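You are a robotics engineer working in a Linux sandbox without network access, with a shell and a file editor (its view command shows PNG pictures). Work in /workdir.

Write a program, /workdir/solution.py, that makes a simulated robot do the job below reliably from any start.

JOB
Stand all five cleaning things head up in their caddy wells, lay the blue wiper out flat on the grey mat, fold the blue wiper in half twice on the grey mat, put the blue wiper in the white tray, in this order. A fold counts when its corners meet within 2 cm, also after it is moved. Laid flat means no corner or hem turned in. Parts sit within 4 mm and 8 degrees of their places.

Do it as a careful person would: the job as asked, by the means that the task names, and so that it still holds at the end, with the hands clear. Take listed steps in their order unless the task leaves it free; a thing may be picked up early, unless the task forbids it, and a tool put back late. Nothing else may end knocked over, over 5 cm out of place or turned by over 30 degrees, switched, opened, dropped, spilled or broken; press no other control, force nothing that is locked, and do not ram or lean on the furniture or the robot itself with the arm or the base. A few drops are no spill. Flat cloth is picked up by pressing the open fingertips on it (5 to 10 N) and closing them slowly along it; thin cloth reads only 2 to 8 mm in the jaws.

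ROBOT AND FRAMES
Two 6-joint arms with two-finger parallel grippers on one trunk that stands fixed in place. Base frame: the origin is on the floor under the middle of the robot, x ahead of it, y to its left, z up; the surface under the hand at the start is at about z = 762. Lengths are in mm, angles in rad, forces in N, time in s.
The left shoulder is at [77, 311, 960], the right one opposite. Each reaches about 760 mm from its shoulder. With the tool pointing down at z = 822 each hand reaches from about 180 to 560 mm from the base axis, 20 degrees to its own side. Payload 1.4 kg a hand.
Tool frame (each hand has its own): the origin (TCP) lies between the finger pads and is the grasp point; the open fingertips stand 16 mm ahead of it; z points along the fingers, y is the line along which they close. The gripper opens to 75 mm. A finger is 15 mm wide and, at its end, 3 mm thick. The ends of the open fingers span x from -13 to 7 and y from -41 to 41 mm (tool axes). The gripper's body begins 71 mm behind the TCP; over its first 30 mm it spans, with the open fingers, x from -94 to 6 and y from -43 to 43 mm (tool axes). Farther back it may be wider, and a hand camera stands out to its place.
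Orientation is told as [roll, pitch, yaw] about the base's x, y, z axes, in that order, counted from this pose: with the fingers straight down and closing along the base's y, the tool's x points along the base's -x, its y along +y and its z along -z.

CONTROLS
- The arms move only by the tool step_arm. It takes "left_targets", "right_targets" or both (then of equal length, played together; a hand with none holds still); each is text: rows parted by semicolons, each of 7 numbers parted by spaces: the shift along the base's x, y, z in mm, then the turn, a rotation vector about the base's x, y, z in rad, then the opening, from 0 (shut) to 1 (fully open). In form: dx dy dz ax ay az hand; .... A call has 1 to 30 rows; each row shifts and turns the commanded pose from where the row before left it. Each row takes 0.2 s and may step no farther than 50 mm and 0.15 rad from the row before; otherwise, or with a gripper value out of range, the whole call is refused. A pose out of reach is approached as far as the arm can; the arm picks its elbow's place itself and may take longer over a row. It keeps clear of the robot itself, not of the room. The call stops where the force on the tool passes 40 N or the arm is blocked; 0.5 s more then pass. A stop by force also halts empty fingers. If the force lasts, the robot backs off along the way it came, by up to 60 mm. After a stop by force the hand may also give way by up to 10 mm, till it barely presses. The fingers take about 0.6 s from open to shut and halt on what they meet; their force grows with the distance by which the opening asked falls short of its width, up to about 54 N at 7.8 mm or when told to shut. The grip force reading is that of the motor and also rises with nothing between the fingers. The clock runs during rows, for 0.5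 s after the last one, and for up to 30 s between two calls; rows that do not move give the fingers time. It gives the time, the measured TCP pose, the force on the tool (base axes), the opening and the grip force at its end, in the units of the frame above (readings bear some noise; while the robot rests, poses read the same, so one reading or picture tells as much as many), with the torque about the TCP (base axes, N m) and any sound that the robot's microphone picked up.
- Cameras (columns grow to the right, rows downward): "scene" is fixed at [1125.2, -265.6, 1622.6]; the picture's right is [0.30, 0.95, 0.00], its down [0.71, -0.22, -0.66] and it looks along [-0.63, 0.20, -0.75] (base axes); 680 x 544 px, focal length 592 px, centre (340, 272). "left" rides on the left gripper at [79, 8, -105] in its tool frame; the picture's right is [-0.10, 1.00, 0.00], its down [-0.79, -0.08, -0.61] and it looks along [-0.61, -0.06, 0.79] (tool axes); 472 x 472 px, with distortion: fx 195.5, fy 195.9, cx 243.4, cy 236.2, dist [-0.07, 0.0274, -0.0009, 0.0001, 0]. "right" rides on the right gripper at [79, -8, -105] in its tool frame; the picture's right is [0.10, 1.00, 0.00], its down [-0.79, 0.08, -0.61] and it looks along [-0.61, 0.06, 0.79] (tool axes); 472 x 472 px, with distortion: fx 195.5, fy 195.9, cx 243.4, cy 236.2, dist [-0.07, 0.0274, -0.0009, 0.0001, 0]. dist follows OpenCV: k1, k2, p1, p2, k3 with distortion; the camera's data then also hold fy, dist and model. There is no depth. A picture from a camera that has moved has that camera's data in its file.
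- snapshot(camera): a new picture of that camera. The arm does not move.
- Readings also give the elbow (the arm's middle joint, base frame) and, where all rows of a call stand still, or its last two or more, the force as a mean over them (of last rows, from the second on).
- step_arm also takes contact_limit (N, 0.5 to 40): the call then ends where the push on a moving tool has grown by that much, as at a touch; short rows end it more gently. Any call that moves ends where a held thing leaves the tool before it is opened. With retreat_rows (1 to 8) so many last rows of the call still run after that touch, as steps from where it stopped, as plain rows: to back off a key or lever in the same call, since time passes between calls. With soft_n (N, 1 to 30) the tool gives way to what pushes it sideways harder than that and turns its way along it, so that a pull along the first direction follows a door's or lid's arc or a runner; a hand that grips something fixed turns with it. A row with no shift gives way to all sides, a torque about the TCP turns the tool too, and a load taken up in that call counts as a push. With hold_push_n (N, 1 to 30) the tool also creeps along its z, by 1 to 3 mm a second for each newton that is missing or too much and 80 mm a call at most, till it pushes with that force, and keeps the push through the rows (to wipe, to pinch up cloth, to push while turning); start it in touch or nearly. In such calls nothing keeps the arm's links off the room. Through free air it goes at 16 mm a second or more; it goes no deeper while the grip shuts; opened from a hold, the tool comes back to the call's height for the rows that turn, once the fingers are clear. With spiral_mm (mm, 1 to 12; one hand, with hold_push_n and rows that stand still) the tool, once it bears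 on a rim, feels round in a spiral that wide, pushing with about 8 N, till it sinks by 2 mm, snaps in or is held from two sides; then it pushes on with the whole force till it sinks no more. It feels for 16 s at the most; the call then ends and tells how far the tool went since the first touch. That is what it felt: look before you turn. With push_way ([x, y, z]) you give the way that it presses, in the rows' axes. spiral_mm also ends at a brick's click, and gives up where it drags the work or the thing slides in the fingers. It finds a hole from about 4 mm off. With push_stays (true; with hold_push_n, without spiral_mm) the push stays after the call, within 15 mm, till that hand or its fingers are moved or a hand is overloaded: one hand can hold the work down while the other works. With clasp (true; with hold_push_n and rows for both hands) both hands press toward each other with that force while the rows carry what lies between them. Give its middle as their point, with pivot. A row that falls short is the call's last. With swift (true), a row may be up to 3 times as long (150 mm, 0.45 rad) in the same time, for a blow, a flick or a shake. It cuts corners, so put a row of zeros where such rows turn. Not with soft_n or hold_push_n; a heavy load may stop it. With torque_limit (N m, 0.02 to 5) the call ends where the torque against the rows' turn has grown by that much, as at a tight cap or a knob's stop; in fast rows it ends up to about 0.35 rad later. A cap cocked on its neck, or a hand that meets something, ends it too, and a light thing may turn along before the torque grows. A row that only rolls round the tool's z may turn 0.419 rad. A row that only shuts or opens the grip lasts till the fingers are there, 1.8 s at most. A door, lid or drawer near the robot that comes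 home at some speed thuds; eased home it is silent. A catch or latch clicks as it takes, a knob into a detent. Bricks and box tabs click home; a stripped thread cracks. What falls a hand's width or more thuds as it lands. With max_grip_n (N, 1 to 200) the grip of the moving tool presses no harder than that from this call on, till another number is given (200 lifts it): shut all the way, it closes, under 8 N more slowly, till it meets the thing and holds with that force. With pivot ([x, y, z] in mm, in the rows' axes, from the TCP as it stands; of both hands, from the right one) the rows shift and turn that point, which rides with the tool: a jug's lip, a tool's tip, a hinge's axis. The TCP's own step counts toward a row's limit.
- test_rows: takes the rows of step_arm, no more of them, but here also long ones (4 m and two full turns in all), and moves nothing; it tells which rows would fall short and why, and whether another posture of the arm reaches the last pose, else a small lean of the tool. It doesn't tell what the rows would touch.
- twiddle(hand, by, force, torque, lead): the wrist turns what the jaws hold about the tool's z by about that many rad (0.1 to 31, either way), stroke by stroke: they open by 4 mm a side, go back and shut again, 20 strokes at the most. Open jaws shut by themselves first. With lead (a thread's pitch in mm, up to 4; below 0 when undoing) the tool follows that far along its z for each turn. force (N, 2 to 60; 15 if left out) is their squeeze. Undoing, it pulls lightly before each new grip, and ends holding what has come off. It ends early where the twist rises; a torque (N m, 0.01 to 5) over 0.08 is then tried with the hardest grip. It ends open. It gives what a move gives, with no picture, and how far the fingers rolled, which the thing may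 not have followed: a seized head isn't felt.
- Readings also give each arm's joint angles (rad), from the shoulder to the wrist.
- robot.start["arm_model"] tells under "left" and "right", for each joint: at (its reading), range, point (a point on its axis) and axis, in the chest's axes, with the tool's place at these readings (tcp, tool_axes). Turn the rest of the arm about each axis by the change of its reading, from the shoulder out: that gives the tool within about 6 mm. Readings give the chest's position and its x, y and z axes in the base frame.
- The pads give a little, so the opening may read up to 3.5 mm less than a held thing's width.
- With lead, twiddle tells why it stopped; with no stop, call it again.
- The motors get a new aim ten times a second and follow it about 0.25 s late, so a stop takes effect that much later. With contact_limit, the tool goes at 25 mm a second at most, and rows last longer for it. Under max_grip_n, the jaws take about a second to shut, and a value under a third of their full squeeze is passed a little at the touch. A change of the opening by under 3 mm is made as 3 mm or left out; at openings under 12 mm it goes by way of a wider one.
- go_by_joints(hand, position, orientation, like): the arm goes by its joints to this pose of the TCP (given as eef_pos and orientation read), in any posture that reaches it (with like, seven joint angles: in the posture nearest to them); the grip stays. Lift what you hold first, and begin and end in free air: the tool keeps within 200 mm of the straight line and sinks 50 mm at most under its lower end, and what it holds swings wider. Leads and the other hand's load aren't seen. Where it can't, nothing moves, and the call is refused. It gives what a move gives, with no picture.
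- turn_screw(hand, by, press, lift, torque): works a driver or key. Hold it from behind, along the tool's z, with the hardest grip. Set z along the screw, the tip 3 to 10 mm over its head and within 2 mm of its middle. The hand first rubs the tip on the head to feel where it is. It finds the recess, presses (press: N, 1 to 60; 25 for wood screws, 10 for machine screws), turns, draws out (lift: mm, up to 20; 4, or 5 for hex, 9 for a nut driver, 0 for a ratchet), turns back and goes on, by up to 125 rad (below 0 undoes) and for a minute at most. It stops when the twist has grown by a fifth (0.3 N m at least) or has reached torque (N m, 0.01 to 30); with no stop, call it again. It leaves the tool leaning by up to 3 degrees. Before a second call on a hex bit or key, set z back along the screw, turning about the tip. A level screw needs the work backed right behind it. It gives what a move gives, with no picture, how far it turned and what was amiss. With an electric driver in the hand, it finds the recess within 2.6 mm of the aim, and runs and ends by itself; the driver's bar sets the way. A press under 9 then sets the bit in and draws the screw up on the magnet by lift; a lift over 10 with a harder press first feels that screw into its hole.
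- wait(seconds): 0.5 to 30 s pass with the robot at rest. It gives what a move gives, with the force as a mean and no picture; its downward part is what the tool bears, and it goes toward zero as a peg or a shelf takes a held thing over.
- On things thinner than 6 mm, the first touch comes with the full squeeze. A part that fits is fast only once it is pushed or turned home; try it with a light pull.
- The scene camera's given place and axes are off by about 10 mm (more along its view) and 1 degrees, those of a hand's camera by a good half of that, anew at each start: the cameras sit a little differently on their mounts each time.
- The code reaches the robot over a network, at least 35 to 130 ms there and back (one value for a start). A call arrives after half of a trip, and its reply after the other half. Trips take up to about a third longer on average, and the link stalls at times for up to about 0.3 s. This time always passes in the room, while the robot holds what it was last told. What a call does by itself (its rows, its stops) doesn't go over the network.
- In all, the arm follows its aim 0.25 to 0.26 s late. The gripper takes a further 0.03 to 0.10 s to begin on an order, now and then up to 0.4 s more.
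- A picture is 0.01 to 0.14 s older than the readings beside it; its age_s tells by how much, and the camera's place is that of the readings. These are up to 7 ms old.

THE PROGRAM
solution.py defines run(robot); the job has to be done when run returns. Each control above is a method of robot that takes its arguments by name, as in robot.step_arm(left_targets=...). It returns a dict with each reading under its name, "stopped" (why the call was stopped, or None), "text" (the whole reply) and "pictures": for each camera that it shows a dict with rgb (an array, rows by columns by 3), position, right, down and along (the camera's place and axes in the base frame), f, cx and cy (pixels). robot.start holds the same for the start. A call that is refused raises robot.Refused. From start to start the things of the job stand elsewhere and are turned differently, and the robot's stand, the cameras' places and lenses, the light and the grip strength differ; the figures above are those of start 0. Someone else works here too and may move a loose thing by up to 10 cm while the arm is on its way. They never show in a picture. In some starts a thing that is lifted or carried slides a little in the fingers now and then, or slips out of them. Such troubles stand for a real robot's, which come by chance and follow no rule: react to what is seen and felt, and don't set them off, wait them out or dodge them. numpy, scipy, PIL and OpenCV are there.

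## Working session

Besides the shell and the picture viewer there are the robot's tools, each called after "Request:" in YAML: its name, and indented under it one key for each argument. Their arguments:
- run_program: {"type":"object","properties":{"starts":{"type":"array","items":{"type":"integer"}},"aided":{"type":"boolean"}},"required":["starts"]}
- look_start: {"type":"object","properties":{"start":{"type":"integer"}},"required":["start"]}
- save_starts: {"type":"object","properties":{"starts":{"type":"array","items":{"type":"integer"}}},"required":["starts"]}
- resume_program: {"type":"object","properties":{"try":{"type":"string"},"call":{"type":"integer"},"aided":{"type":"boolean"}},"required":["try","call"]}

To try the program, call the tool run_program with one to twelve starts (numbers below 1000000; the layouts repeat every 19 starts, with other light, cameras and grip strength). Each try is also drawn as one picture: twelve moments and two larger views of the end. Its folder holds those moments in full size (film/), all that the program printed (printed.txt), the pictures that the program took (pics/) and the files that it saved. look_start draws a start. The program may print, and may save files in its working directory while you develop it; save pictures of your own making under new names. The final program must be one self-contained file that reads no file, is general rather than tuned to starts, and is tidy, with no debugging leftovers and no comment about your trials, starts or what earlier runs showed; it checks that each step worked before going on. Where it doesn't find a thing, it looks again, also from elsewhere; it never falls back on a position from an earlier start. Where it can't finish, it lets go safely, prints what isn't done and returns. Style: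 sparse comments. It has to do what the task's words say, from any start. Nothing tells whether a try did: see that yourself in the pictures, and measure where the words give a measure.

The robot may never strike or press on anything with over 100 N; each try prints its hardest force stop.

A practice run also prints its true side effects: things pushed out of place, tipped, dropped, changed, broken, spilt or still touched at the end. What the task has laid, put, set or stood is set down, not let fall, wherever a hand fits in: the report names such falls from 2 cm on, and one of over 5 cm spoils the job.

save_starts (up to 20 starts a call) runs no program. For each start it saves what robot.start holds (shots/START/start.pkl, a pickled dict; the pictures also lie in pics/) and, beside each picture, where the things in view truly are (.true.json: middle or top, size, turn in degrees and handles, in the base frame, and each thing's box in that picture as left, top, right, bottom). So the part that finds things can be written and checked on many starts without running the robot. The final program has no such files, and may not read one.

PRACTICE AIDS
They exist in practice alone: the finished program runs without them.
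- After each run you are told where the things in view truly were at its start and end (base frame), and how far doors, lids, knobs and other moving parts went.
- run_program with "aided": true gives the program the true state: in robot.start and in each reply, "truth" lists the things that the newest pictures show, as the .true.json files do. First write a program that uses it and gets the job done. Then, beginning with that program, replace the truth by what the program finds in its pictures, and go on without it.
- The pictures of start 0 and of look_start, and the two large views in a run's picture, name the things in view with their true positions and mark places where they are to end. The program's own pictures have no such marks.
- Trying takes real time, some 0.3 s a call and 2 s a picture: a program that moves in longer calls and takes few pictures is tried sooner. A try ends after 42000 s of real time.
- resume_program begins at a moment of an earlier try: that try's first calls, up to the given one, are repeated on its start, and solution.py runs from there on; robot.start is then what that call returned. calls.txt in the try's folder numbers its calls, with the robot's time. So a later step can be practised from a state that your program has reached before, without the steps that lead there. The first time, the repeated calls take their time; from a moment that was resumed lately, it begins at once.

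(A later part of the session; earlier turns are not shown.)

```bash
cd /workdir && cat src/rig.py src/arm.py src/space.py src/cam.py
```

```text
class Trouble(Exception):
    """Something that the current step can't cope with."""


def between(A, B, count):
    twist = twist_between(A, B)
    return [nudged(A, twist * (k + 1) / count) for k in range(count)]


def steps_for(A, B, speed):
    twist = twist_between(A, B)
    return max(1, int(np.ceil(max(norm(twist[:3]) / speed, norm(twist[3:]) * 335 / speed))))


def find_square(view, colour, half, z):
    """Pose of the level rectangle of this colour that stands out best from the table, with its score."""
    cell, best = 6.0, (-1.0, None)
    ticks = np.arange(-150, 151) * cell
    for yaw in np.radians(np.arange(-45, 45, 5)):
        frame = pose((450, 0, z), rot(yaw * Z))
        points = apply(frame, np.stack(np.meshgrid(ticks, ticks, [0], indexing="ij"), -1)[:, :, 0])
        own, table = (view.evidence(points, name)[0] for name in (colour, "table"))
        inner, outer = (tuple(np.round(2 * (np.array(half)[::-1] + more) / cell).astype(int) | 1) for more in (-3, 20))
        total = lambda image, size: cv2.boxFilter(image, -1, size, normalize=False, borderType=cv2.BORDER_CONSTANT)
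        ring = (total(table - own, outer) - total(table - own, inner)) / (np.prod(outer) - np.prod(inner))
        score = (total(own - table, inner) / np.prod(inner) + ring) / 2
        at = np.unravel_index(score.argmax(), score.shape)
        if score[at] > best[0]:
            best = (float(score[at]), pose(points[at], frame[:3, :3]))
    return best


class Rig:
    """The robot: motion in true poses, and pictures with true camera poses."""

    def __init__(self, robot):
        self.robot = robot
        self.arms = {side: Arm(robot.start, side) for side in SIDES}
        self.left, self.right = self.arms["left"], self.arms["right"]
        self.gains = {camera: vec(1.06, 1, 1) for camera in ("scene", *SIDES)}
        self.scene_pose = self.mat = None
        self.solids = {}
        self.reply = robot.start

    def other(self, arm):
        return self.right if arm is self.left else self.left

    def note(self, reply):
        self.reply = reply
        for arm in self.arms.values():
            arm.take(reply)

    def wait(self, seconds):
        self.note(self.robot.wait(seconds=seconds))

    def play(self, paths, openings=None, **options):
        """Plays one row for each true pose; False if the robot stopped or fell short."""
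        count = max(len(path) for path in paths.values())
        commands, grips = {}, {}
        for arm, path in paths.items():
            path = np.array(list(path) + [path[-1]] * (count - len(path)))
            joints = arm.joints_for(path)
            if (arm.chain.margin(joints) < min(-0.03, arm.chain.margin(arm.joints) - 0.03)).any():
                raise Trouble(f"a move lies beyond the {arm.side} arm's reach")
            commands[arm] = arm.chain.forward(joints)
            grips[arm] = np.broadcast_to((openings or {}).get(arm, arm.opening), count)
        rows = {arm: [] for arm in paths}
        for k in range(count):
            before = {arm: commands[arm][k - 1] if k else arm.command for arm in paths}
            parts = max(steps_for(before[arm], commands[arm][k], 147 if options.get("swift") else 49) for arm in paths)
            for arm in paths:
                twist = twist_between(before[arm], commands[arm][k]) / parts
                twist[np.abs(twist) < vec(*[0.02] * 3, *[1e-4] * 3)] = 0
                rows[arm] += [np.r_[twist, grips[arm][k]]] * parts
        for first in range(0, len(rows[arm]), 30):
            batch = {arm: rows[arm][first:first + 30] for arm in paths}
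            text = {arm.side + "_targets": ";".join(" ".join(f"{v:.5f}" for v in row) for row in batch[arm]) for arm in paths}
            self.note(self.robot.step_arm(**text, **options))
            stopped = self.reply["stopped"] or any("out of reach" in key for key in self.reply)
            for arm in paths:
                arm.opening = batch[arm][-1][6]
                for row in batch[arm]:
                    arm.command = nudged(arm.command, row[:6])
                trace(self, arm, batch[arm], options)  #DBG
                if stopped or "hold_push_n" in options or "soft_n" in options:
                    arm.command = arm.reading
                if stopped and np.ptp(grips[arm]):
                    arm.opening = min(1.0, arm.gap / 75)
            if stopped:
                log("stopped", self.reply["stopped"], [self.reply[key] for key in self.reply if "out of reach" in key])  #DBG
                return False
        return True

    def plan(self, goals, speed=40, starts=None):
        """Straight moves, together, through one pose or a list of poses for each arm."""
        stops = {arm: [starts[arm] if starts else arm.aim, *np.reshape(goal, (-1, 4, 4))] for arm, goal in goals.items()}
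        paths = {arm: [] for arm in goals}
        for k in range(1, len(next(iter(stops.values())))):
            count = max(steps_for(way[k - 1], way[k], speed) for way in stops.values())
            for arm, way in stops.items():
                paths[arm] += between(way[k - 1], way[k], count)
        return paths

    def move(self, goals, speed=40, openings=None, **options):
        return self.play(self.plan(goals, speed), openings, **options)

    def clearance(self, paths, gap=None, skip=()):
        """For each row, the least distance of the moving arms from the things, the trunk and each other."""
        solids = [body for name, body in self.solids.items() if name not in skip]
        balls = {arm: arm.balls(paths[arm], gap) if arm in paths else arm.balls([arm.aim]) for arm in self.arms.values()}
        return np.min([apart(*balls.values()) - 10] + [room(balls[arm], solids) for arm in paths], 0)

    def allows(self, paths, margin=6, **options):
        STATE["asked"] = (self, paths, options)  #DBG
        return all(arm.reaches(path, 0.02).all() for arm, path in paths.items()) and self.clearance(paths, **options).min() > margin

    def travel(self, arm, goal, opening=None):
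        """Swings the arm to a pose, over or round what is in the way."""
        if arm.tip[2] < TABLE + 35:
            self.play({arm: leaned(arm, between(arm.aim, shifted(arm.aim, 60 * Z), 3))})
        start, gap = arm.aim, max(arm.gap, 75 * (opening or 0))
        lowest = lambda path: np.min((lambda centres, radii: centres[..., 2] - radii)(*arm.balls(path, gap)), -1)
        floor = min(TABLE + 80, lowest([start, goal]).min() - 3)
        ends = self.clearance({arm: [start, goal]}, gap)
        if ends[1] < -4:
            raise Trouble(f"there is no room for the {arm.side} arm")
        raised = lambda T, z, aside=0: leaned(arm, shifted(T, vec(0, aside * arm.sign, max(0, z - T[2, 3]))))[0]
        ways = [[]] + [[raised(start, z, aside), raised(goal, z, aside)] for aside in (0, 70) for z in (860, 920, 980, 1040)]
        ways += [[raised(start, z), self.rest_pose(arm), raised(goal, z)] for z in (920, 1020)]
        for margin in (min(25, ends.min() - 3), min(8, ends.min() - 5)):
            for way in ways:
                stops = [start, *way, goal]
                path = np.concatenate([self.joint_path(arm, a, b) for a, b in zip(stops, stops[1:])])
                if self.allows({arm: path}, margin, gap=gap) and lowest(path).min() > floor:
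                    if self.play({arm: path}, None if opening is None else {arm: opening}):
                        return
                    raise Trouble(f"the {arm.side} arm was stopped on its way")
        raise Trouble(f"there is no free way for the {arm.side} arm")

    def settle(self, goals, within=1.2, tries=3):
        """Aims beyond the goals by what the joints' friction holds the tools back."""
        for _ in range(tries):
            misses = {arm: level(tip_of(goal) - arm.tip) for arm, goal in goals.items()}
            aims = {arm: [shifted(arm.aim, miss)] for arm, miss in misses.items() if within < norm(miss) < 15}
            if not aims:
                break
            self.play(aims)

    def joint_path(self, arm, start, goal, speed=42):
        first, last = arm.joints_for(np.array([start, goal]))
        rough = arm.tool_at(np.linspace(first, last, 7))
        count = max(steps_for(a, b, speed / 6) for a, b in zip(rough, rough[1:]))
        return arm.tool_at(np.linspace(first, last, count + 1)[1:])

    def grip(self, openings, rows=1, **options):
        still = {arm: [arm.aim] * rows for arm in openings}
        ramps = {arm: np.linspace(arm.opening, value, rows + 1)[1:] for arm, value in openings.items()}
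        return self.play(still, ramps, **options)

    def look(self, camera, picture=None):
        picture = picture or self.robot.snapshot(camera=camera)["pictures"][camera]
        view = View(picture, self.gains[camera])
        view.name = camera
        if camera in self.arms:
            arm = self.arms[camera]
            view.pose = arm.pose @ arm.true_mount()
            for corners in (PALM, finger_corners(arm.gap, -1), finger_corners(arm.gap, 1)):
                view.cover(apply(arm.pose, corners))
        elif self.scene_pose is not None:
            view.pose = self.scene_pose
        for arm in self.arms.values():
            if arm.side != camera and self.scene_pose is not None:
                view.cover_balls(*arm.balls(arm.pose))
        record(self, view, picture)  #DBG
        return view

    def balance(self, view):
        ticks = np.linspace(-0.9, 0.9, 25)
        points = apply(self.mat.pose, np.stack(np.meshgrid(*np.outer(MAT_HALF, ticks), [0]), -1).reshape(-1, 3))
        pixels = view.project(points)
        colours = view.sample(pixels[view.shows(pixels)])
        colours = colours[likeness(colours, "white") > 0.1]
        if len(colours) > 40:
            grey = np.median(colours, 0)
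            self.gains[view.name] = self.gains[view.name] * (140 if view.name == "scene" else grey[1]) / grey

    def find_mat(self):
        """Finds the mat, which then is the landmark for all cameras."""
        view = self.look("scene")
        score, place = find_square(view, "white", MAT_HALF, MAT_TOP)
        self.mat = Body(MAT, place, spread_of((15, 15, 0.01), (0.001, 0.001, 4)))
        self.balance(view)
        view = self.look("scene")
        view.spread = spread_of(10, 0.7)
        align([view], [self.mat], (14, 8, 4, 2, 2))
        self.mat.spread, self.scene_pose = None, view.pose
        return score > 0.3 and self.mat.share > 0.5

    def learn(self, arm):
        """Takes a picture with the hand's camera and improves the arm's model from the mat in it."""
        view = self.look(arm.side)
        self.register(arm, view)
        return view

    def register(self, arm, view):
        view.spread = arm.camera_spread(arm.joints)
        doubt = np.sqrt(np.diag(view.spread))
        reach = min(40, 3 + 2 * doubt[:3].max() + 450 * doubt[3:].max())
        told = view.pose
        if not arm.sightings:
            view.pose = shifted(told, self.mat.pose[:3, 3] - find_square(view, "white", MAT_HALF, MAT_TOP)[1][:3, 3])
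        first = view.pose
        for wider in (1, 2.5):
            view.pose, view.spread = first, view.spread * wider ** 2
            align([view], [self.mat], [r for r in (40, 28, 18, 12, 8, 5) if r <= 1.4 * reach * wider] + [3, 2, 2])
            if self.mat.share > 0.45:
                break
        view.spread = None
        log("register", arm.side, "reach %.0f found %.0f share %.2f" % (reach, self.mat.found, self.mat.share),  #DBG
            twist_between(told, view.pose) * vec(1, 1, 1, 57.3, 57.3, 57.3))  #DBG
        if self.mat.found < 50 or self.mat.share < 0.45:
            view.pose = told
            return False
        if not self.left.sightings + self.right.sightings:
            # The hand knows its place better than the scene camera knows the mat's.
            shift = (arm.reading - view.pose @ inv(arm.mount))[:3, 3] * vec(1, 1, 0)
            view.pose, self.mat.pose, self.scene_pose = (shifted(T, shift) for T in (view.pose, self.mat.pose, self.scene_pose))
        arm.add_sighting(view, arm.joints)
        arm.calibrate()
        return True

    def calibrate(self, arm):
        """Shows the mat to the hand's camera from several postures."""
        centre, side = self.mat.pose[:3, 3], arm.sign
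        looks = [(-20, 20, 235, 0.0, 0.15, 0.0), (10, 110, 200, -0.9, 0.3, -0.6), (30, -40, 180, 0.7, 0.35, 0.0),
                 (110, 90, 190, -1.5, 0.55, 0.0), (-70, 120, 170, -0.5, 0.5, -1.6), (-60, 10, 240, 0.2, 0.55, 0.2),
                 (-40, 170, 230, -1.3, 0.3, 1.0), (230, 30, 155, -0.3, 0.45, -0.3)]
        for x, y, z, yaw, lean, way in looks:
            place = centre + vec(x, y * side, z)
            place[0] = max(place[0], 350)
            for back in range(0, 300, 15):
                goal = tool_pose(place - back * unit((place - arm.chain.base) * vec(1, 1, 0)), yaw * side, lean, way * side)
                if arm.reaches(goal, 0.08):
                    self.play({arm: self.joint_path(arm, arm.aim, goal)}, {arm: 1.0})
                    self.wait(0.5)
                    view = self.look(arm.side)
                    if self.register(arm, view):
                        if len(arm.sightings) == 1:
                            self.balance(view)
                        arm.add_fingertips(view)
                    break
        if len(arm.sightings) < 3:
            raise Trouble(f"the {arm.side} hand's camera could not be calibrated on the mat")
        arm.calibrate()

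    def rest_pose(self, arm):
        return tool_pose((270, 440 * arm.sign, 1010), 0.5 * arm.sign, 0.15, 0.6 * arm.sign)

    def park(self, *arms):
        for arm in arms or sorted(self.arms.values(), key=lambda arm: arm.tip[0]):
            if norm(twist_between(arm.aim, self.rest_pose(arm))) > 5:
                self.travel(arm, self.rest_pose(arm))
FINGERTIP, TIP = vec(5.1, 39.1, 16.0), vec(2, 0, 15)
# A finger is a triangular plate. Along the tool's z: its far edge and its half thickness.
FINGER = [(13.5, -9, 2), (8, -13, 2.5), (1, -19, 3.2), (-7, -26, 4.2), (-16, -35, 5.6), (-27, -48, 7.7),
          (-40, -66, 10.2), (-58, -94, 13.5)]
PALM = np.array(list(itertools.product((-95, -18), (-50, 50), (-62, -230))), float)


def hand_balls(gap):
    """Balls (x, y, z, radius) that fill the hand, in the tool frame."""
    balls = [(x, way * (gap / 2 + r), z, r) for z, edge, r in FINGER for way in (-1, 1)
             for x in np.linspace(edge + r, 7 - r, 5)]
    balls += [(x, y, -87, 18) for x in (-82, -57, -32, -8) for y in (-28, 0, 28)]
    balls += [(-44, 0, z, 31) for z in (-110, -140, -170, -200)]
    return np.array(balls + [(5, 0, -123, 7), (25, 0, -123, 7), (45, 0, -123, 7), (81, 0, -121, 23)], float)


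def finger_corners(gap, way):
    """Corners of a solid a little larger than one finger, in the tool frame."""
    sections = [(17.5, -6, 2)] + FINGER
    return np.array([(x, way * (gap / 2 + y), z) for z, edge, r in sections for x in (edge - 1, 9) for y in (-2, 2 * r + 2)])


class Arm:
    """One arm, with a model of how its true pose departs from the readings, learned from its camera."""

    # Joint offsets, base shift and turn, camera shift and turn, sag, play.
    USUAL = np.r_[np.zeros(10), np.radians(-0.6), np.zeros(7), np.radians([0.05, 0.08, 0.4, 0.21, 0.17])]
    DOUBT = np.r_[np.radians([0.5, 0.5, 0.8, 4, 3, 4]), 18, 10, 4, np.radians([0.25, 0.6, 1.2]),
                  4, 4, 9, np.radians([0.45] * 3), np.radians([0.03, 0.06, 0.2, 0.15, 0.12])]
    STIFFNESS = vec(80, 80, 80, 10, 10, 10)

    def __init__(self, start, side):
        self.side, self.sign = side, 1 if side == "left" else -1
        self.chain = Chain(start, side)
        self.error, self.doubt = self.USUAL.copy(), np.diag(self.DOUBT ** 2)
        self.sightings, self.tips = [], []
        self.opening, self.load = 1.0, np.zeros((0, 4))
        self.take(start)
        self.command = self.reading
        self.mount = inv(self.reading) @ View(start["pictures"][side]).told
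        self.calibrate()

    def take(self, reply):
        get = lambda key: np.array(reply[f"{self.side}_{key}"], float)
        self.reading = pose(get("eef_pos"), Rotation.from_euler("xyz", get("orientation")).as_matrix() @ TOOL_DOWN)
        self.joints = self.chain.inverse(self.reading)
        self.force, self.gap, self.squeeze = get("contact_force"), float(get("finger_gap")), float(get("finger_force"))

    def slack(self, q, error):
        loads = self.chain.loads(q)
        slack = error[:6] + loads * np.r_[0, error[18:21], 0, 0]
        return slack + np.tanh(loads * 10) * np.r_[0, 0, 0, error[21:23], 0]

    def footing(self, error):
        return nudged(pose(self.chain.base), error[6:12]) @ pose(-self.chain.base)

    def tool_at(self, q, error=None):
        error = self.error if error is None else error
        return self.footing(error) @ self.chain.forward(q + self.slack(q, error))

    def true_mount(self, error=None):
        return self.mount @ nudged(np.eye(4), (self.error if error is None else error)[12:18])

    def joints_for(self, T):
        q = self.chain.inverse(inv(self.footing(self.error)) @ T)
        return q - self.slack(q - self.slack(q, self.error), self.error)

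    def pushing(self, T, force, point=TIP):
        """The aim at which the soft joints make the tool, held up at T, push with this force."""
        q = self.joints_for(T)
        tool, points, axes = self.chain.frames(q)
        torques = (np.cross(apply(tool, point) - points, force) * axes).sum(1) / 1000
        return self.tool_at(q + torques / self.STIFFNESS)

    def reaches(self, T, margin=0.04):
        return self.chain.margin(self.joints_for(np.asarray(T))) > margin

    def balls(self, T, gap=None):
        """Centres and radii of balls that fill the load, the hand and the arm at tool poses T."""
        hand = np.r_[self.load, hand_balls(self.gap if gap is None else gap)]
        T = np.asarray(T)
        points = self.chain.frames(self.joints_for(T))[1]
        links = [points[..., j, :] * (1 - f) + points[..., j + 1, :] * f for j in (1, 2) for f in (0.2, 0.4, 0.6, 0.8, 1)]
        links = np.stack(links + [points[..., 4, :], points[..., 0, :]], -2) + self.error[6:9]
        centres = hand[:, :3] @ np.swapaxes(T[..., :3, :3], -1, -2) + T[..., None, :3, 3]
        return np.concatenate([centres, links], -2), np.r_[hand[:, 3], [44] * 10, 60, 50]

    @property
    def pose(self):
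        return self.tool_at(self.joints)

    @property
    def aim(self):
        return self.tool_at(self.chain.inverse(self.command))

    @property
    def tip(self):
        return apply(self.pose, TIP)

    def camera_spread(self, q):
        camera = lambda error: self.tool_at(q, error) @ self.true_mount(error)
        now = camera(self.error)
        J = np.array([twist_between(now, camera(self.error + step)) for step in np.diag(self.DOUBT) * 0.01]).T
        J /= self.DOUBT * 0.01
        return J @ self.doubt @ J.T + spread_of(0.7, 0.15)

    def add_sighting(self, view, q):
        noise = spread_of(0.4, 0.1)
        values, vectors = np.linalg.eigh(view.info @ np.linalg.inv(np.eye(6) + noise @ view.info))
        self.sightings.append((q, view.pose, (vectors * np.sqrt(np.maximum(values, 0))).T))

    def add_fingertips(self, view):
        """Measures the points of the open fingers where they stand against the mat."""
        for way in (-1, 1):
            point = FINGERTIP * vec(1, way, 1)
            u, v = np.round(view.pixels(apply(inv(self.true_mount()), point))).astype(int)
            patch = view.image[v - 24:v + 25, u - 22:u + 23].mean(2)
            dark = cv2.resize(patch, None, fx=4, fy=4, interpolation=cv2.INTER_CUBIC) < 0.68 * np.median(patch[:8])
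            rows = np.flatnonzero(dark.any(1))
            if len(rows) and 8 < rows[0] < 170 and np.median(view.map("mat")[v - 24:v + 4, u - 22:u + 23]) > 0.7:
                columns = np.nonzero(dark[rows[0]:rows[0] + 8])[1]
                if np.ptp(columns) < 32:
                    apex = (vec(columns.mean(), rows[0] - 0.5) + 0.5) / 4 - 0.5 + (u - 22, v - 24)
                    self.tips.append((point, apex, view.pixels))

    def calibrate(self):
        # In the middle of its field the grasp point is read nearly right, however the hand is tilted.
        middle = tool_pose((400, 280 * self.sign, 850))
        blank = (self.chain.inverse(middle), np.eye(4), np.zeros((6, 6)))
        q, seen, roots = (np.array(column) for column in zip(blank, *self.sightings))

        def misses(scaled):
            error = self.USUAL + scaled * self.DOUBT
            mount, tools = self.true_mount(error), self.tool_at(q, error)
            cameras = tools @ mount
            turn = Rotation.from_matrix(cameras[:, :3, :3] @ seen[:, :3, :3].transpose(0, 2, 1)).as_rotvec()
            twist = np.c_[cameras[:, :3, 3] - seen[:, :3, 3], turn]
            tips = [(pixels(apply(inv(mount), point)) - apex) / 0.6 for point, apex, pixels in self.tips]
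            return np.r_[(roots @ twist[..., None]).ravel(), np.ravel(tips), (tools[0] - middle)[:3, 3] / 6, scaled]

        first = (self.error - self.USUAL) / self.DOUBT
        fit = optimize.least_squares(misses, first, loss="soft_l1", f_scale=2.5, max_nfev=15)
        self.error = self.USUAL + fit.x * self.DOUBT
        self.doubt = np.linalg.inv(fit.jac.T @ fit.jac + 0.1 * np.eye(len(first))) * np.outer(self.DOUBT, self.DOUBT)
def apart(first, second):
    """Least distance between two arms' balls, for each of their poses."""
    (a, ra), (b, rb) = ((centres[..., radii > 3.5, :], radii[radii > 3.5]) for centres, radii in (first, second))
    squares = (a ** 2).sum(-1)[..., None] + (b ** 2).sum(-1)[..., None, :] - 2 * a @ np.swapaxes(b, -1, -2)
    return (np.sqrt(np.maximum(squares, 0)) - ra[:, None] - rb).min((-1, -2))


def nearness(balls, solid):
    centres, radii = balls
    near = np.linalg.norm(centres - solid.pose[:3, 3], axis=-1) < radii + solid.shape.length + solid.shape.radius + 40
    gap = np.full(near.shape, 200.0)
    gap[near] = solid.gap(centres[near])
    return (gap - radii).min(-1)


def room(balls, solids):
    """Least distance of the balls from the robot's trunk and these bodies, for each pose."""
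    centres, radii = balls
    gaps = [(BEAM.gap(centres[..., :-12, :]) - radii[:-12]).min(-1) - 8, BEAM.gap(centres[..., -13, :]) - 48]
    return np.min(gaps + [nearness(balls, solid) for solid in solids], 0)


def level(v):
    return np.asarray(v) * vec(1, 1, 0)


def tip_of(T):
    return T[..., :3, :3] @ TIP + T[..., :3, 3]


def at_tip(tip, R):
    """Tool poses of orientation R that have the fingertips at this point."""
    place = tip - R[..., :3, :3] @ TIP
    T = np.zeros(place.shape[:-1] + (4, 4))
    T[..., :3, :3], T[..., :3, 3], T[..., 3, 3] = R[..., :3, :3], place, 1
    return T


def leaned(arm, path, square=False, margin=0.1):
    """The poses, leaned outward no more than the arm's reach asks; if square, only about the line of the fingertips."""
    path = np.reshape(path, (-1, 4, 4))
    tips = tip_of(path)
    axes = -path[:, :3, 1] if square else np.cross(unit(level(tips - arm.chain.base)), Z)

    def by(leans):
        turned = Rotation.from_rotvec((axes * leans[..., None]).reshape(-1, 3)).as_matrix()
        return at_tip(tips, turned.reshape(leans.shape + (3, 3)) @ path[:, :3, :3])

    leans = np.arange(0, 1.5, 0.05)
    margins = arm.chain.margin(arm.joints_for(by(np.tile(leans[:, None], len(path)))))
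    least = leans[(np.minimum(margins, margin) - leans[:, None] * 1e-3).argmax(0)]
    if len(path) > 2:
        least[:-1] = ndimage.uniform_filter1d(ndimage.maximum_filter1d(least, 3), 3)[:-1]
    return by(least)
# Ranges of log(red / green), log(blue / green) and brightness, where the mat reads (140, 140, 140).
COLOURS = {
    "mat": ((-0.08, 0.10), (-0.07, 0.07), (80, 215)),
    "table": ((-1.6, -0.13), (-0.25, 0.03), (12, 170)),
    "wiper": ((-0.85, -0.15), (0.14, 0.50), (28, 255)),
    "slate": ((-0.22, 0.00), (0.10, 0.32), (50, 215)),
    "white": ((-0.13, 0.12), (-0.10, 0.08), (70, 260)),
    "tray": ((-0.06, 0.12), (-0.09, 0.06), (95, 260)),
    "frosted": ((-0.15, 0.15), (-0.10, 0.08), (45, 220)),
    "black": ((-0.10, 0.25), (-0.08, 0.22), (5, 95)),
    "green": ((-1.8, -0.35), (-0.9, -0.33), (25, 170)),
    "orange": ((0.25, 1.3), (-1.9, -0.35), (55, 260)),
    "yellow": ((-0.03, 0.20), (-2.2, -0.50), (70, 260)),
    "blue": ((-2.6, -0.45), (0.28, 1.0), (35, 260)),
    "bristle": ((0.08, 0.28), (-0.50, -0.16), (50, 235)),
}


def likeness(rgb, colour):
    red, green, blue = (rgb[..., k] + 6.0 for k in range(3))
    value = np.maximum(np.maximum(red, green), blue) - 6.0
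    soft = 0.035 + 1.2 / green
    (r0, r1), (b0, b1), (v0, v1) = COLOURS[colour]
    r, b = np.log(red / green), np.log(blue / green)
    out = (np.maximum(np.maximum(r0 - r, r - r1), 0) ** 2 + np.maximum(np.maximum(b0 - b, b - b1), 0) ** 2) / soft ** 2
    out += (np.maximum(v0 - value, 0) / (0.15 * v0)) ** 2 + (np.maximum(value - v1, 0) / (0.1 * v1)) ** 2
    return np.exp(-0.5 * out)


class View:
    """A colour-balanced picture with its lens and the camera's pose."""

    def __init__(self, picture, gain=(1.06, 1.0, 1.0)):
        self.raw = np.asarray(picture["rgb"])
        self.height, self.width = self.raw.shape[:2]
        axes = np.array([picture[k] for k in ("right", "down", "along")], float).T
        self.told = pose(picture["position"], Rotation.from_matrix(axes).as_matrix())
        self.pose, self.spread = self.told, None
        self.focal = vec(picture["f"], picture.get("fy", picture["f"]))
        self.centre = vec(picture["cx"], picture["cy"]) - 0.5
        self.dist = np.array(picture.get("dist", [0] * 5), float)
        self.image = cv2.GaussianBlur(self.raw.astype(np.float32), (0, 0), 0.6) * np.float32(gain)
        self.covered = np.zeros((self.height, self.width), np.float32)
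        self.maps = {}

    @property
    def eye(self):
        return self.pose[:3, 3]

    def distort(self, x, y):
        k1, k2, p1, p2, k3 = self.dist
        r2 = np.minimum(x * x + y * y, 5.0)
        gain = 1 + r2 * (k1 + r2 * (k2 + r2 * k3))
        return (x * gain + 2 * p1 * x * y + p2 * (r2 + 2 * x * x),
                y * gain + p1 * (r2 + 2 * y * y) + 2 * p2 * x * y)

    def pixels(self, local):
        depth = np.maximum(local[..., 2], 0.01)
        bent = self.distort(local[..., 0] / depth, local[..., 1] / depth)
        return np.stack(bent, -1) * self.focal + self.centre

    def project(self, points):
        return self.pixels(apply(inv(self.pose), points))

    def rays(self, pixels):
        seen = (np.asarray(pixels, float) - self.centre) / self.focal
        flat = seen.copy()
        for _ in range(12):
            flat += 0.8 * (seen - np.stack(self.distort(flat[..., 0], flat[..., 1]), -1))
        return unit(np.concatenate([flat, np.ones_like(flat[..., :1])], -1)) @ self.pose[:3, :3].T

    def on_level(self, pixels, z):
        rays = self.rays(pixels)
        return self.eye + rays * (z - self.eye[2]) / np.minimum(rays[..., 2:], -1e-3)

    def sample(self, pixels, image=None):
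        image = self.image if image is None else image
        shape = np.shape(pixels)[:-1]
        flat = np.clip(np.reshape(pixels, (-1, 2)), -10, 2000)
        padded = np.zeros(((len(flat) // 512 + 1) * 512, 2), np.float32)
        padded[:len(flat)] = flat
        got = cv2.remap(image, padded.reshape(-1, 512, 2), None, cv2.INTER_LINEAR, borderMode=cv2.BORDER_REPLICATE)
        return got.reshape(len(padded), -1)[:len(flat)].reshape(shape + image.shape[2:])

    def shows(self, pixels, border=3):
        inside = ((pixels[..., 0] > border) & (pixels[..., 0] < self.width - 1 - border)
                  & (pixels[..., 1] > border) & (pixels[..., 1] < self.height - 1 - border))
        return inside & (self.sample(pixels, self.covered) < 0.5)

    def map(self, colour):
        if colour not in self.maps:
            self.maps[colour] = likeness(self.image, colour).astype(np.float32)
        return self.maps[colour]

    def evidence(self, points, colour):
        """How much the picture shows this colour at these places, and which of them it shows at all."""
        pixels = self.project(points)
        shown = self.shows(pixels)
        return self.sample(pixels, self.map(colour)) * shown, shown

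    def cover(self, corners):
        """Marks what a convex solid with these corners hides."""
        local = apply(inv(self.pose), corners)
        pairs = np.triu_indices(len(local), 1)
        local = np.concatenate([local[pairs[0]] * f + local[pairs[1]] * (1 - f) for f in np.linspace(0, 1, 5)])
        local = local[local[:, 2] > 0.3 * np.linalg.norm(local, axis=1)]
        if len(local) > 2:
            hull = cv2.convexHull(np.round(self.pixels(local)).astype(np.int32))
            cv2.fillConvexPoly(self.covered, hull, 1.0)

    def cover_balls(self, centres, radii):
        for local, radius in zip(apply(inv(self.pose), centres), radii):
            if local[2] > 0.3 * norm(local):
                size = self.focal[0] * (radius + 6) * norm(local) / local[2] ** 2
                cv2.circle(self.covered, tuple(int(round(v)) for v in self.pixels(local)), int(size) + 1, 1.0, -1)
```

```bash
cd /workdir && cat src/geom.py src/debug.py dev.py ed.py build.py fake.py
```

```text
import functools
import itertools
from collections import namedtuple

import cv2
import numpy as np
from scipy import ndimage, optimize
from scipy.spatial.transform import Rotation

X, Y, Z = np.eye(3)
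TOOL_DOWN = np.diag([-1.0, 1.0, -1.0])
SIDES = ("left", "right")


def vec(*values):
    return np.array(values, float)


def norm(v):
    return float(np.linalg.norm(v))


def unit(v):
    v = np.asarray(v, float)
    return v / np.maximum(np.linalg.norm(v, axis=-1, keepdims=True), 1e-9)


def rot(rotvec):
    return cv2.Rodrigues(np.asarray(rotvec, float))[0]


def rotvec(R):
    return Rotation.from_matrix(R[:3, :3]).as_rotvec()


def wrap(angle, period=2 * np.pi):
    return (angle + period / 2) % period - period / 2


def heading(angle):
    return vec(np.cos(angle), np.sin(angle), 0)


def bearing(v):
    return float(np.arctan2(v[1], v[0]))


def pose(p=(0, 0, 0), R=None):
    T = np.eye(4)
    T[:3, 3] = p
    if R is not None:
        T[:3, :3] = R
    return T


def inv(T):
    return pose(-T[:3, :3].T @ T[:3, 3], T[:3, :3].T)


def apply(T, points):
    return np.asarray(points, float) @ T[:3, :3].T + T[:3, 3]


def shifted(T, shift):
    return pose(T[:3, 3] + shift, T[:3, :3])


def nudged(T, twist):
    """T shifted by twist[:3] and turned about its own origin by twist[3:]."""
    return pose(T[:3, 3] + twist[:3], rot(twist[3:]) @ T[:3, :3])


def twist_between(A, B):
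    return np.r_[B[:3, 3] - A[:3, 3], rotvec(B[:3, :3] @ A[:3, :3].T)]


def tool_pose(p, yaw=0.0, lean=0.0, way=0.0):
    """Fingers down, turned by yaw, then leaned so that they point toward the heading `way`."""
    return pose(p, rot(lean * np.cross(heading(way), Z)) @ rot(yaw * Z) @ TOOL_DOWN)
import pickle, os, base64, zlib
np.set_printoptions(precision=1, suppress=True, linewidth=200)
LOG = []
STATE = {}
def log(*a):
    with open("dbg.txt", "a") as f:
        print("[%.0f #%d]" % (STATE["rig"].reply.get("t", 0), STATE["rig"].robot.n) if "rig" in STATE else "", *a, file=f)
class Spy:
    def __init__(s, robot):
        s.r = robot; s.start = robot.start; s.Refused = robot.Refused; s.truth = robot.start.get("truth"); s.n = 0
    def __getattr__(s, name):
        f = getattr(s.r, name)
        def call(**k):
            r = f(**k); s.n += 1
            if name == "snapshot": s.truth = r.get("truth")
            return r
        return call
def record(rig, view, picture):
    STATE["rig"] = rig
    view.number = rig.robot.n
    LOG.append(dict(n=rig.robot.n, cam=view.name, view=view, lens={k: v for k, v in picture.items() if k != "rgb"}, gain=rig.gains[view.name].copy(),
                    truth=rig.robot.truth, tools={s: a.pose for s, a in rig.arms.items()}, gaps={s: a.gap for s, a in rig.arms.items()},
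                    joints={s: a.joints for s, a in rig.arms.items()}, t=rig.reply.get("t"), tag=STATE.get("tag")))
    for e in LOG[-12:-11]:
        if "view" in e: e["pose"] = e.pop("view").pose
def dump(rig, **more):
    out = [{**{k: v for k, v in e.items() if k != "view"}, **({"pose": e["view"].pose} if "view" in e else {})} for e in LOG]
    arms = {s: dict(error=a.error, doubt=a.doubt, mount=a.mount, tips=[t[:2] for t in a.tips], sightings=a.sightings) for s, a in rig.arms.items()}
    start = {k: v for k, v in rig.robot.start.items() if k != "pictures"}
    pickle.dump(dict(log=out, arms=arms, mat=rig.mat.pose if rig.mat else None, scene=rig.scene_pose, start=start, gains=rig.gains, **more), open("log.pkl", "wb"))
def truth(rig, name):
    return next((t for t in rig.robot.truth or [] if name in t["name"]), None)
def checkpoint(rig, name, **more):
    """Saves what a resumed run needs."""
    st = STATE.get("start") or rig.robot.start
    start = {k: v for k, v in st.items() if k not in ("pictures", "text")}
    start["pictures"] = {c: {**p, "rgb": np.zeros((4, 4, 3), np.uint8)} for c, p in st["pictures"].items()}
    arms = {s: dict(error=a.error, doubt=a.doubt, sightings=a.sightings, tips=[t[:2] for t in a.tips], opening=a.opening, command=a.command) for s, a in rig.arms.items()}
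    pickle.dump(dict(n=rig.robot.n, t=rig.reply.get('t', 0), start=start, arms=arms, mat=rig.mat.pose, scene=rig.scene_pose, gains=rig.gains, solids={n: b.pose for n, b in rig.solids.items()}, more=more), open(f"cp_{rig.robot.n:04d}_{name}.pkl", "wb"))
def restore(robot):
    Ds = [pickle.loads(zlib.decompress(base64.b64decode(r))) for r in RESUME]
    D = min(Ds, key=lambda D: sum(norm(np.array(D['start']['arm_model'][s]['tcp']) * 0 + D['arms'][s]['command'][:3, 3] - robot.start[s + '_eef_pos']) for s in SIDES) + 10 * abs(D.get('t', 0) - robot.start['t']))
    spy = Spy(robot); now = spy.start; spy.start = STATE["start"] = D["start"]; spy.n = D["n"]
    rig = Rig(spy); STATE["rig"] = rig
    rig.mat, rig.scene_pose, rig.gains = Body(MAT, D["mat"]), D["scene"], D["gains"]
    rig.solids = {n: Body({**SHAPES, 'caddy': CADDY, 'tray': TRAY, 'rest': REST}[n], T) for n, T in D.get('solids', {}).items()}
    rig.note(now)
    for s, a in rig.arms.items():
        a.__dict__.update(D["arms"][s]); v = View(D["start"]["pictures"][s]); a.tips = [(*t, v.pixels) for t in a.tips]
    return rig, D["more"]
def fixed(rig, p):
    c = np.array(next(t for t in rig.robot.start['truth'] if t['name'] == 'grey mat')['top']); c[2] = MAT_TOP
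    return apply(rig.mat.pose @ inv(pose(c)), p)
def own_corners(rig):
    t = truth(rig, 'blue wiper')
    return t and fixed(rig, np.array(t['own_corners']))
def report(w):
    t = truth(w.rig, 'blue wiper'); S = w.sheet
    if not t: return log('SURVEY area %.2f' % (S.area / SIDE ** 2), np.hstack(S.misfit(SIDE, SIDE)).round())
    c = STATE['own'] = own_corners(w.rig); d = np.linalg.norm(c[:, None] - c, axis=2); q = S.quad()
    log('SURVEY open', t['lies_open'], 'area %.2f' % (S.area / SIDE ** 2), 'misfit', np.hstack(S.misfit(SIDE, SIDE)).round(), 'quad', np.linalg.norm(q - np.roll(q, 1, 0), axis=1).round(),
        'D', d[np.triu_indices(4, 1)].round(), 'z', (c[:, 2] - MAT_TOP).round(), 'top', t['top_z'])
def miss_of(w):
    if 'own' not in STATE: return ''
    return np.linalg.norm(w.sheet.quad()[:, None] - STATE['own'], axis=2).min(1).round()
def pairs(w, tag):
    c = own_corners(w.rig)
    if c is None: return log('PAIRS', tag, 'unseen')
    d = np.linalg.norm(c[:, None] - c, axis=2)[np.triu_indices(4, 1)]; e = np.linalg.norm((c[:, None] - c)[..., :2], axis=2)[np.triu_indices(4, 1)]
    log('PAIRS', tag, d[d < 100].round(), 'xy', e[d < 100].round(), 'rel', (c - vec(*c[0, :2], MAT_TOP)).round().astype(int).tolist())
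def judge(w, what, *points):
    LOG[-1].setdefault('marks', []).extend(points)
    if 'own' in STATE:
        d = np.linalg.norm((np.array(points)[:, None] - STATE['own'])[..., :2], axis=2); log('CHOICE', what, d.argmin(1), d.min(1).round())
def why():
    if 'asked' not in STATE: return ''
    rig, paths, o = STATE['asked']; b = {a: a.balls(np.array(paths[a]) if a in paths else [a.aim], o.get('gap')) for a in rig.arms.values()}; out = []
    for a, p in paths.items():
        q = a.joints_for(np.array(p)); m = a.chain.margin(q); j = np.minimum(q - a.chain.range[:, 0] - vec(0, 0, .25, 0, .1, 0), a.chain.range[:, 1] - q)[m.argmin()].argmin()
        near = min((room(b[a], [s]).min(), n) for n, s in rig.solids.items())
        out.append('%s reach %.2f %d/%d j%d beam %.0f room %.0f %s' % (a.side[0], m.min(), m.argmin(), len(m), j, room(b[a], []).min(), *near))
    return '; '.join(out) + ' apart %.0f' % apart(*b.values()).min()
RESUME = None
def compare(rig, tag, name, b, *more):
    t = truth(rig, name)
    if b is None: return log(tag, name, 'NONE')
    LOG[-1].setdefault('bodies', {})[name] = b.pose
    d = '' if not t else '%s tilt %.0f/%.0f' % (apply(b.pose, t['size'][2] / 2 * Z) - fixed(rig, np.array(t['centre'])), np.degrees(np.arccos(b.pose[2, 2])), t['tilt'])
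    log(tag, name.split()[-1][:3], 's%.2f f%.0f u%.2f' % (b.share, b.found, b.support), d, *more)
def seats(rig):
    T = {}
    for e in LOG[-6:]: T.update({t['name']: t for t in e['truth'] or []})
    if 'cleaning caddy' not in T: return
    c = T['cleaning caddy']; C = pose(c['centre'], rot(np.radians(c['yaw']) * Z)); out = []
    for n in SHAPES:
        t = next((t for k, t in T.items() if n in k), None)
        out.append(n.split()[1][:3] + (' ?' if not t else ' %s t%.0f' % ((apply(inv(C), t['centre']) - vec(WELLS[n][0], 0, t['size'][2] / 2 - 18)).round().astype(int).tolist(), t['tilt'])))
    log('SEATS', *out)
def trace(rig, arm, rows, o):
    with open('trace.txt', 'a') as f:
        q = arm.chain.inverse(arm.command)
        print('#%d %.1f %s n%d' % (rig.robot.n, rig.reply['t'], arm.side[0], len(rows)), 'd', np.sum(rows, 0)[:3], 'lag', (arm.command - arm.reading)[:3, 3], 'q', np.degrees(q - arm.joints).round(2).tolist(), 'F', arm.force, o or '', rig.reply['stopped'] or '', file=f)
import pickle,sys,glob,os,json
for f in open('/workdir/parts.txt').read().split(): exec(open(f'/workdir/src/{f}.py').read())
np.set_printoptions(precision=2,suppress=True,linewidth=170)
def save(name,im): cv2.imwrite('/workdir/v/'+name+'.png',np.ascontiguousarray(im[...,::-1]) if im.ndim==3 else im)
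def grid(ims,nc):
    H=max(i.shape[0] for i in ims);W=max(i.shape[1] for i in ims); nr=(len(ims)+nc-1)//nc
    M=np.zeros((nr*H,nc*W,3),np.uint8)
    for k,im in enumerate(ims):
        if im.ndim==2: im=np.dstack([im]*3)
        M[k//nc*H:k//nc*H+im.shape[0],k%nc*W:k%nc*W+im.shape[1]]=im
    return M
def dots(im,px,col,s=1,r=1):
    for p in np.asarray(px).reshape(-1,2):
        if np.abs(p).max()<5000: cv2.circle(im,(int(round((p[0]+.5)*s-.5)),int(round((p[1]+.5)*s-.5))),r,col,-1)
def up(im,s): return cv2.resize(im,None,fx=s,fy=s,interpolation=cv2.INTER_CUBIC)
def truth_pose(t):
    n=t['name']; c=np.array(t['centre']); L=t['size'][2]; yaw=np.radians(t['yaw'])
    R=rot(yaw*Z)
    if t['tilt']>45: R=R@rot(np.pi/2*X)
    return pose(c-R[:,2]*L/2,R)
def tdict(tr): return {t['name'].replace('cleaning gel','gel'):t for t in tr}
def outline_im(v,bodies,s=3,reach=2,box=None,others=()):
    im=up(np.clip(v.image,0,255).astype(np.uint8),s); allp=[]
    for b in bodies:
        p=b.shape.outline(apply(inv(b.pose),v.eye))[0]; w=apply(b.pose,p); w=w[~hidden(w,v.eye,[x for x in (*bodies,*others) if x.shape.length>3])]
        px=v.project(w); px=px[v.shows(px)]; allp.append(px); dots(im,px,(255,0,0),s)
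        m=match_outline(v,b,reach,[x for x in (*bodies,*others) if x.shape.length>3])
        if m is not None: dots(im,m[1],(0,255,0),s)
    if box=='auto':
        a=np.concatenate(allp)
        if len(a): lo=np.maximum(a.min(0)-12,0).astype(int); hi=(a.max(0)+12).astype(int); im=im[lo[1]*s:hi[1]*s,lo[0]*s:hi[0]*s]
    return im
def load_run(d):
    D=pickle.load(open(d+'/log.pkl','rb'))
    files={}
    for f in sorted(glob.glob(d+'/pics/*.png')):
        b=os.path.basename(f)
        if not b.startswith('000'): files.setdefault(b[4:-4],[]).append(f)
    cnt={}
    for e in D['log']:
        cnt[e['cam']]=cnt.get(e['cam'],0)+1
    idx={c:len(files[c])-cnt[c] for c in cnt}
    for e in D['log']:
        e['file']=files[e['cam']][idx[e['cam']]]; idx[e['cam']]+=1
    return D
def view_of(e):
    v=View({**e['lens'],'rgb':cv2.imread(e['file'])[...,::-1]},e['gain']); v.pose=e['pose']; v.name=e['cam']; return v
def lines(im,px,col,s=1,closed=False,w=1):
    cv2.polylines(im,[np.round(((np.asarray(px)+.5)*s-.5)*16).astype(np.int32)],closed,col,w,cv2.LINE_AA,4)
def text(im,t,p=(3,14),col=(255,255,0),sc=0.45):
    cv2.putText(im,str(t),(int(p[0]),int(p[1])),cv2.FONT_HERSHEY_SIMPLEX,sc,col,1,cv2.LINE_AA)
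def fixed_of(D,p):
    c=np.array(next(t for t in D['start']['truth'] if t['name']=='grey mat')['top']); c[2]=MAT_TOP
    return apply(D['mat']@inv(pose(c)),p)
def top_view(v,centre,half=240,cell=1.0,z=763):
    a=np.arange(half,-half,-cell); P=np.zeros((len(a),len(a),3)); P[...,0]=centre[0]+a[:,None]; P[...,1]=centre[1]+a[None,:]; P[...,2]=z
    return np.clip(v.sample(v.project(P)),0,255).astype(np.uint8), (lambda p:(np.array(centre[:2])+half-np.asarray(p)[...,:2])[...,::-1]/cell)
def cloth_sheet(d,tags=None,top=True,cell=1.3,cams=('scene',)):
    D=load_run(d); ims=[]
    for e in D['log']:
        if e['cam'] not in cams or not e['tag'] or (tags and not any(e['tag'].startswith(t) for t in tags)): continue
        v=view_of(e); t=tdict(e['truth'] or []).get('blue wiper')
        if top: im,f=top_view(v,D['mat'][:3,3],cell=cell)
        else: im=np.clip(v.image,0,255).astype(np.uint8); f=v.project
        im=np.ascontiguousarray(im)
        if t:
            c=fixed_of(D,np.array(t['own_corners']))
            for k,p in enumerate(c):
                q=f(v.on_level(v.project(p),763)) if top else f(p); dots(im,q,(255,0,0),r=2); text(im,k,q+3,(255,60,60))
        text(im,f"{d[5:]} #{e['n']} {e['tag']} "+(str(t['lies_open']) if t else '')); ims.append(im)
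    return ims
def covered_view(D,e):
    v=view_of(e)
    if e['cam'] in SIDES:
        for c in (PALM,finger_corners(e['gaps'][e['cam']],-1),finger_corners(e['gaps'][e['cam']],1)): v.cover(apply(e['tools'][e['cam']],c))
    return v
def true_body(D,T,name):
    t=T[{'caddy':'cleaning caddy'}.get(name,name)]; P=truth_pose(t); P[:3,3]=fixed_of(D,P[:3,3]); P[:3,:3]=D['mat'][:3,:3]@P[:3,:3]; return P
import re
class Ed:
    def __init__(s,f): s.f='/workdir/src/'+f; s.s=open(s.f).read()
    def sub(s,a,b):
        assert s.s.count(a)==1,(s.s.count(a),a); s.s=s.s.replace(a,b)
    def method(s,name,new):
        m=re.search(r'(    @staticmethod\n)?    def %s\(.*?(?=\n    def |\n    @|\n\n\n|\Z)'%name,s.s,re.S); assert m,name
        rest=s.s[m.end():]; s.s=s.s[:m.start()]+(new.rstrip('\n')+('' if rest.startswith('\n\n') else '\n') if new else '')+(rest if new else rest[1:])
    def save(s): open(s.f,'w').write(s.s)
import sys,re,base64,zlib,glob
# build.py main.py [final | checkpoint-file]: concatenates the parts
parts=open('/workdir/parts.txt').read().split()
final=len(sys.argv)>2 and sys.argv[2]=='final'
txt=[open(f'/workdir/src/{p}.py').read().rstrip('\n') for p in parts if not(final and p=='debug')]+[open(sys.argv[1]).read().rstrip('\n')]
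s='\n\n\n'.join(txt)+'\n'
if final: s=''.join(l for l in s.splitlines(True) if '#DBG' not in l)
elif len(sys.argv)>2:
    fs=[sorted(glob.glob(g))[-1] for g in sys.argv[2:]]; print('resume from',fs)
    s=s.replace('RESUME = None','RESUME = %r'%[base64.b64encode(zlib.compress(open(f,'rb').read())) for f in fs])
open('/workdir/solution.py','w').write(s); compile(s,'solution.py','exec')
exec(open('dev.py').read())
class Fake:
    """kinematic stand-in"""
    class Refused(Exception): pass
    def __init__(s,start):
        s.start=start; s.n=0; s.truth=None; s.t=0; s.state={k:v for k,v in start.items() if k.startswith(('left','right'))}
        s.T={a:pose(start[a+'_eef_pos'],Rotation.from_euler('xyz',start[a+'_orientation']).as_matrix()@TOOL_DOWN) for a in SIDES}; s.gap={a:75 for a in SIDES}; s.taut=None
    def reply(s):
        s.n+=1; r=dict(s.state,stopped=None,t=s.t)
        T=dict(s.T)
        if max(s.gap.values())<3 and s.taut:
            d=T['left'][:3,3]-T['right'][:3,3]; e=max(0,norm(d)-s.taut)*unit(d)/2; T={'left':shifted(T['left'],-e),'right':shifted(T['right'],e)}
        for a in SIDES:
            r[a+'_eef_pos']=T[a][:3,3]; r[a+'_orientation']=Rotation.from_matrix(T[a][:3,:3]@TOOL_DOWN).as_euler('xyz'); r[a+'_finger_gap']=s.gap[a]
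        return r
    def step_arm(s,**k):
        for a in SIDES:
            if a+'_targets' in k:
                rows=[np.array(r.split(),float) for r in k[a+'_targets'].split(';')]
                for r in rows:
                    assert norm(r[:3])<=50 and norm(r[3:6])<=0.15 and 0<=r[6]<=1
                    s.T[a]=nudged(s.T[a],r[:6]); s.gap[a]=max(2,75*r[6])
        s.t+=0.2*len(rows)+0.5; return s.reply()
    def wait(s,seconds): return s.reply()
    def snapshot(s,camera):
        p=s.start['pictures'][camera]; return dict(pictures={camera:{**p,'rgb':np.zeros((8,8,3),np.uint8)}})
def log(*a): print(*a)
def record(*a): pass
def checkpoint(*a,**k): pass
def judge(*a): pass
def report(*a): pass
def fake_rig(cp):
    D=pickle.load(open(cp,'rb')); f=Fake(D['start']); rig=Rig(f); rig.mat,rig.scene_pose,rig.gains=Body(MAT,D['mat']),D['scene'],D['gains']
    rig.solids={n:Body({**SHAPES,'caddy':CADDY,'tray':TRAY}[n],T) for n,T in D['solids'].items()}
    for s,a in rig.arms.items(): a.__dict__.update(D['arms'][s]); f.T[s]=a.command
    rig.note(f.reply()); return rig,D
def logged_sheet(run,n):
    return Sheet(view_of(next(e for e in load_run(run)['log'] if e['n']==n)))
Sheet.refine=lambda *a:None
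Rig.learn=lambda *a:None
def poly(pts):
    S=Sheet.__new__(Sheet); S.z=MAT_TOP
    m=np.zeros(S.GRID.shape[:2],np.uint8); cv2.fillPoly(m,[np.int32((np.array(pts)[:,:2]-S.GRID[0,0,:2])[:,::-1]/S.CELL)],1); S.blue=np.float32(m); S.trace(); return S
def rect(c,a,b): return poly([c+vec(i*a/2,j*b/2,0) for i,j in ((1,1),(1,-1),(-1,-1),(-1,1))])
def layout_rig(n,stowed=True):
    start=pickle.load(open(f'shots/{n}/start.pkl','rb')); T={}
    for f in glob.glob(f'shots/{n}/pics/*.true.json'): T.update(tdict(json.load(open(f))['things']))
    f=Fake(start); rig=Rig(f); rig.note(f.reply()); rig.T=T
    rig.mat=Body(MAT,pose(vec(*T['grey mat']['top'][:2],MAT_TOP))); t=T['wiper tray']
    rig.solids['tray']=Body(TRAY,pose(vec(*t['top'][:2],TABLE),rot(np.radians(t['yaw'])*Z)))
    C=rig.solids['caddy']=Body(CADDY,truth_pose(T['cleaning caddy']))
    for k,sh in SHAPES.items(): rig.solids[k]=Body(sh,C.pose@pose((WELLS[k][0],0,4)) if stowed else truth_pose(T[k]))
    return rig
```

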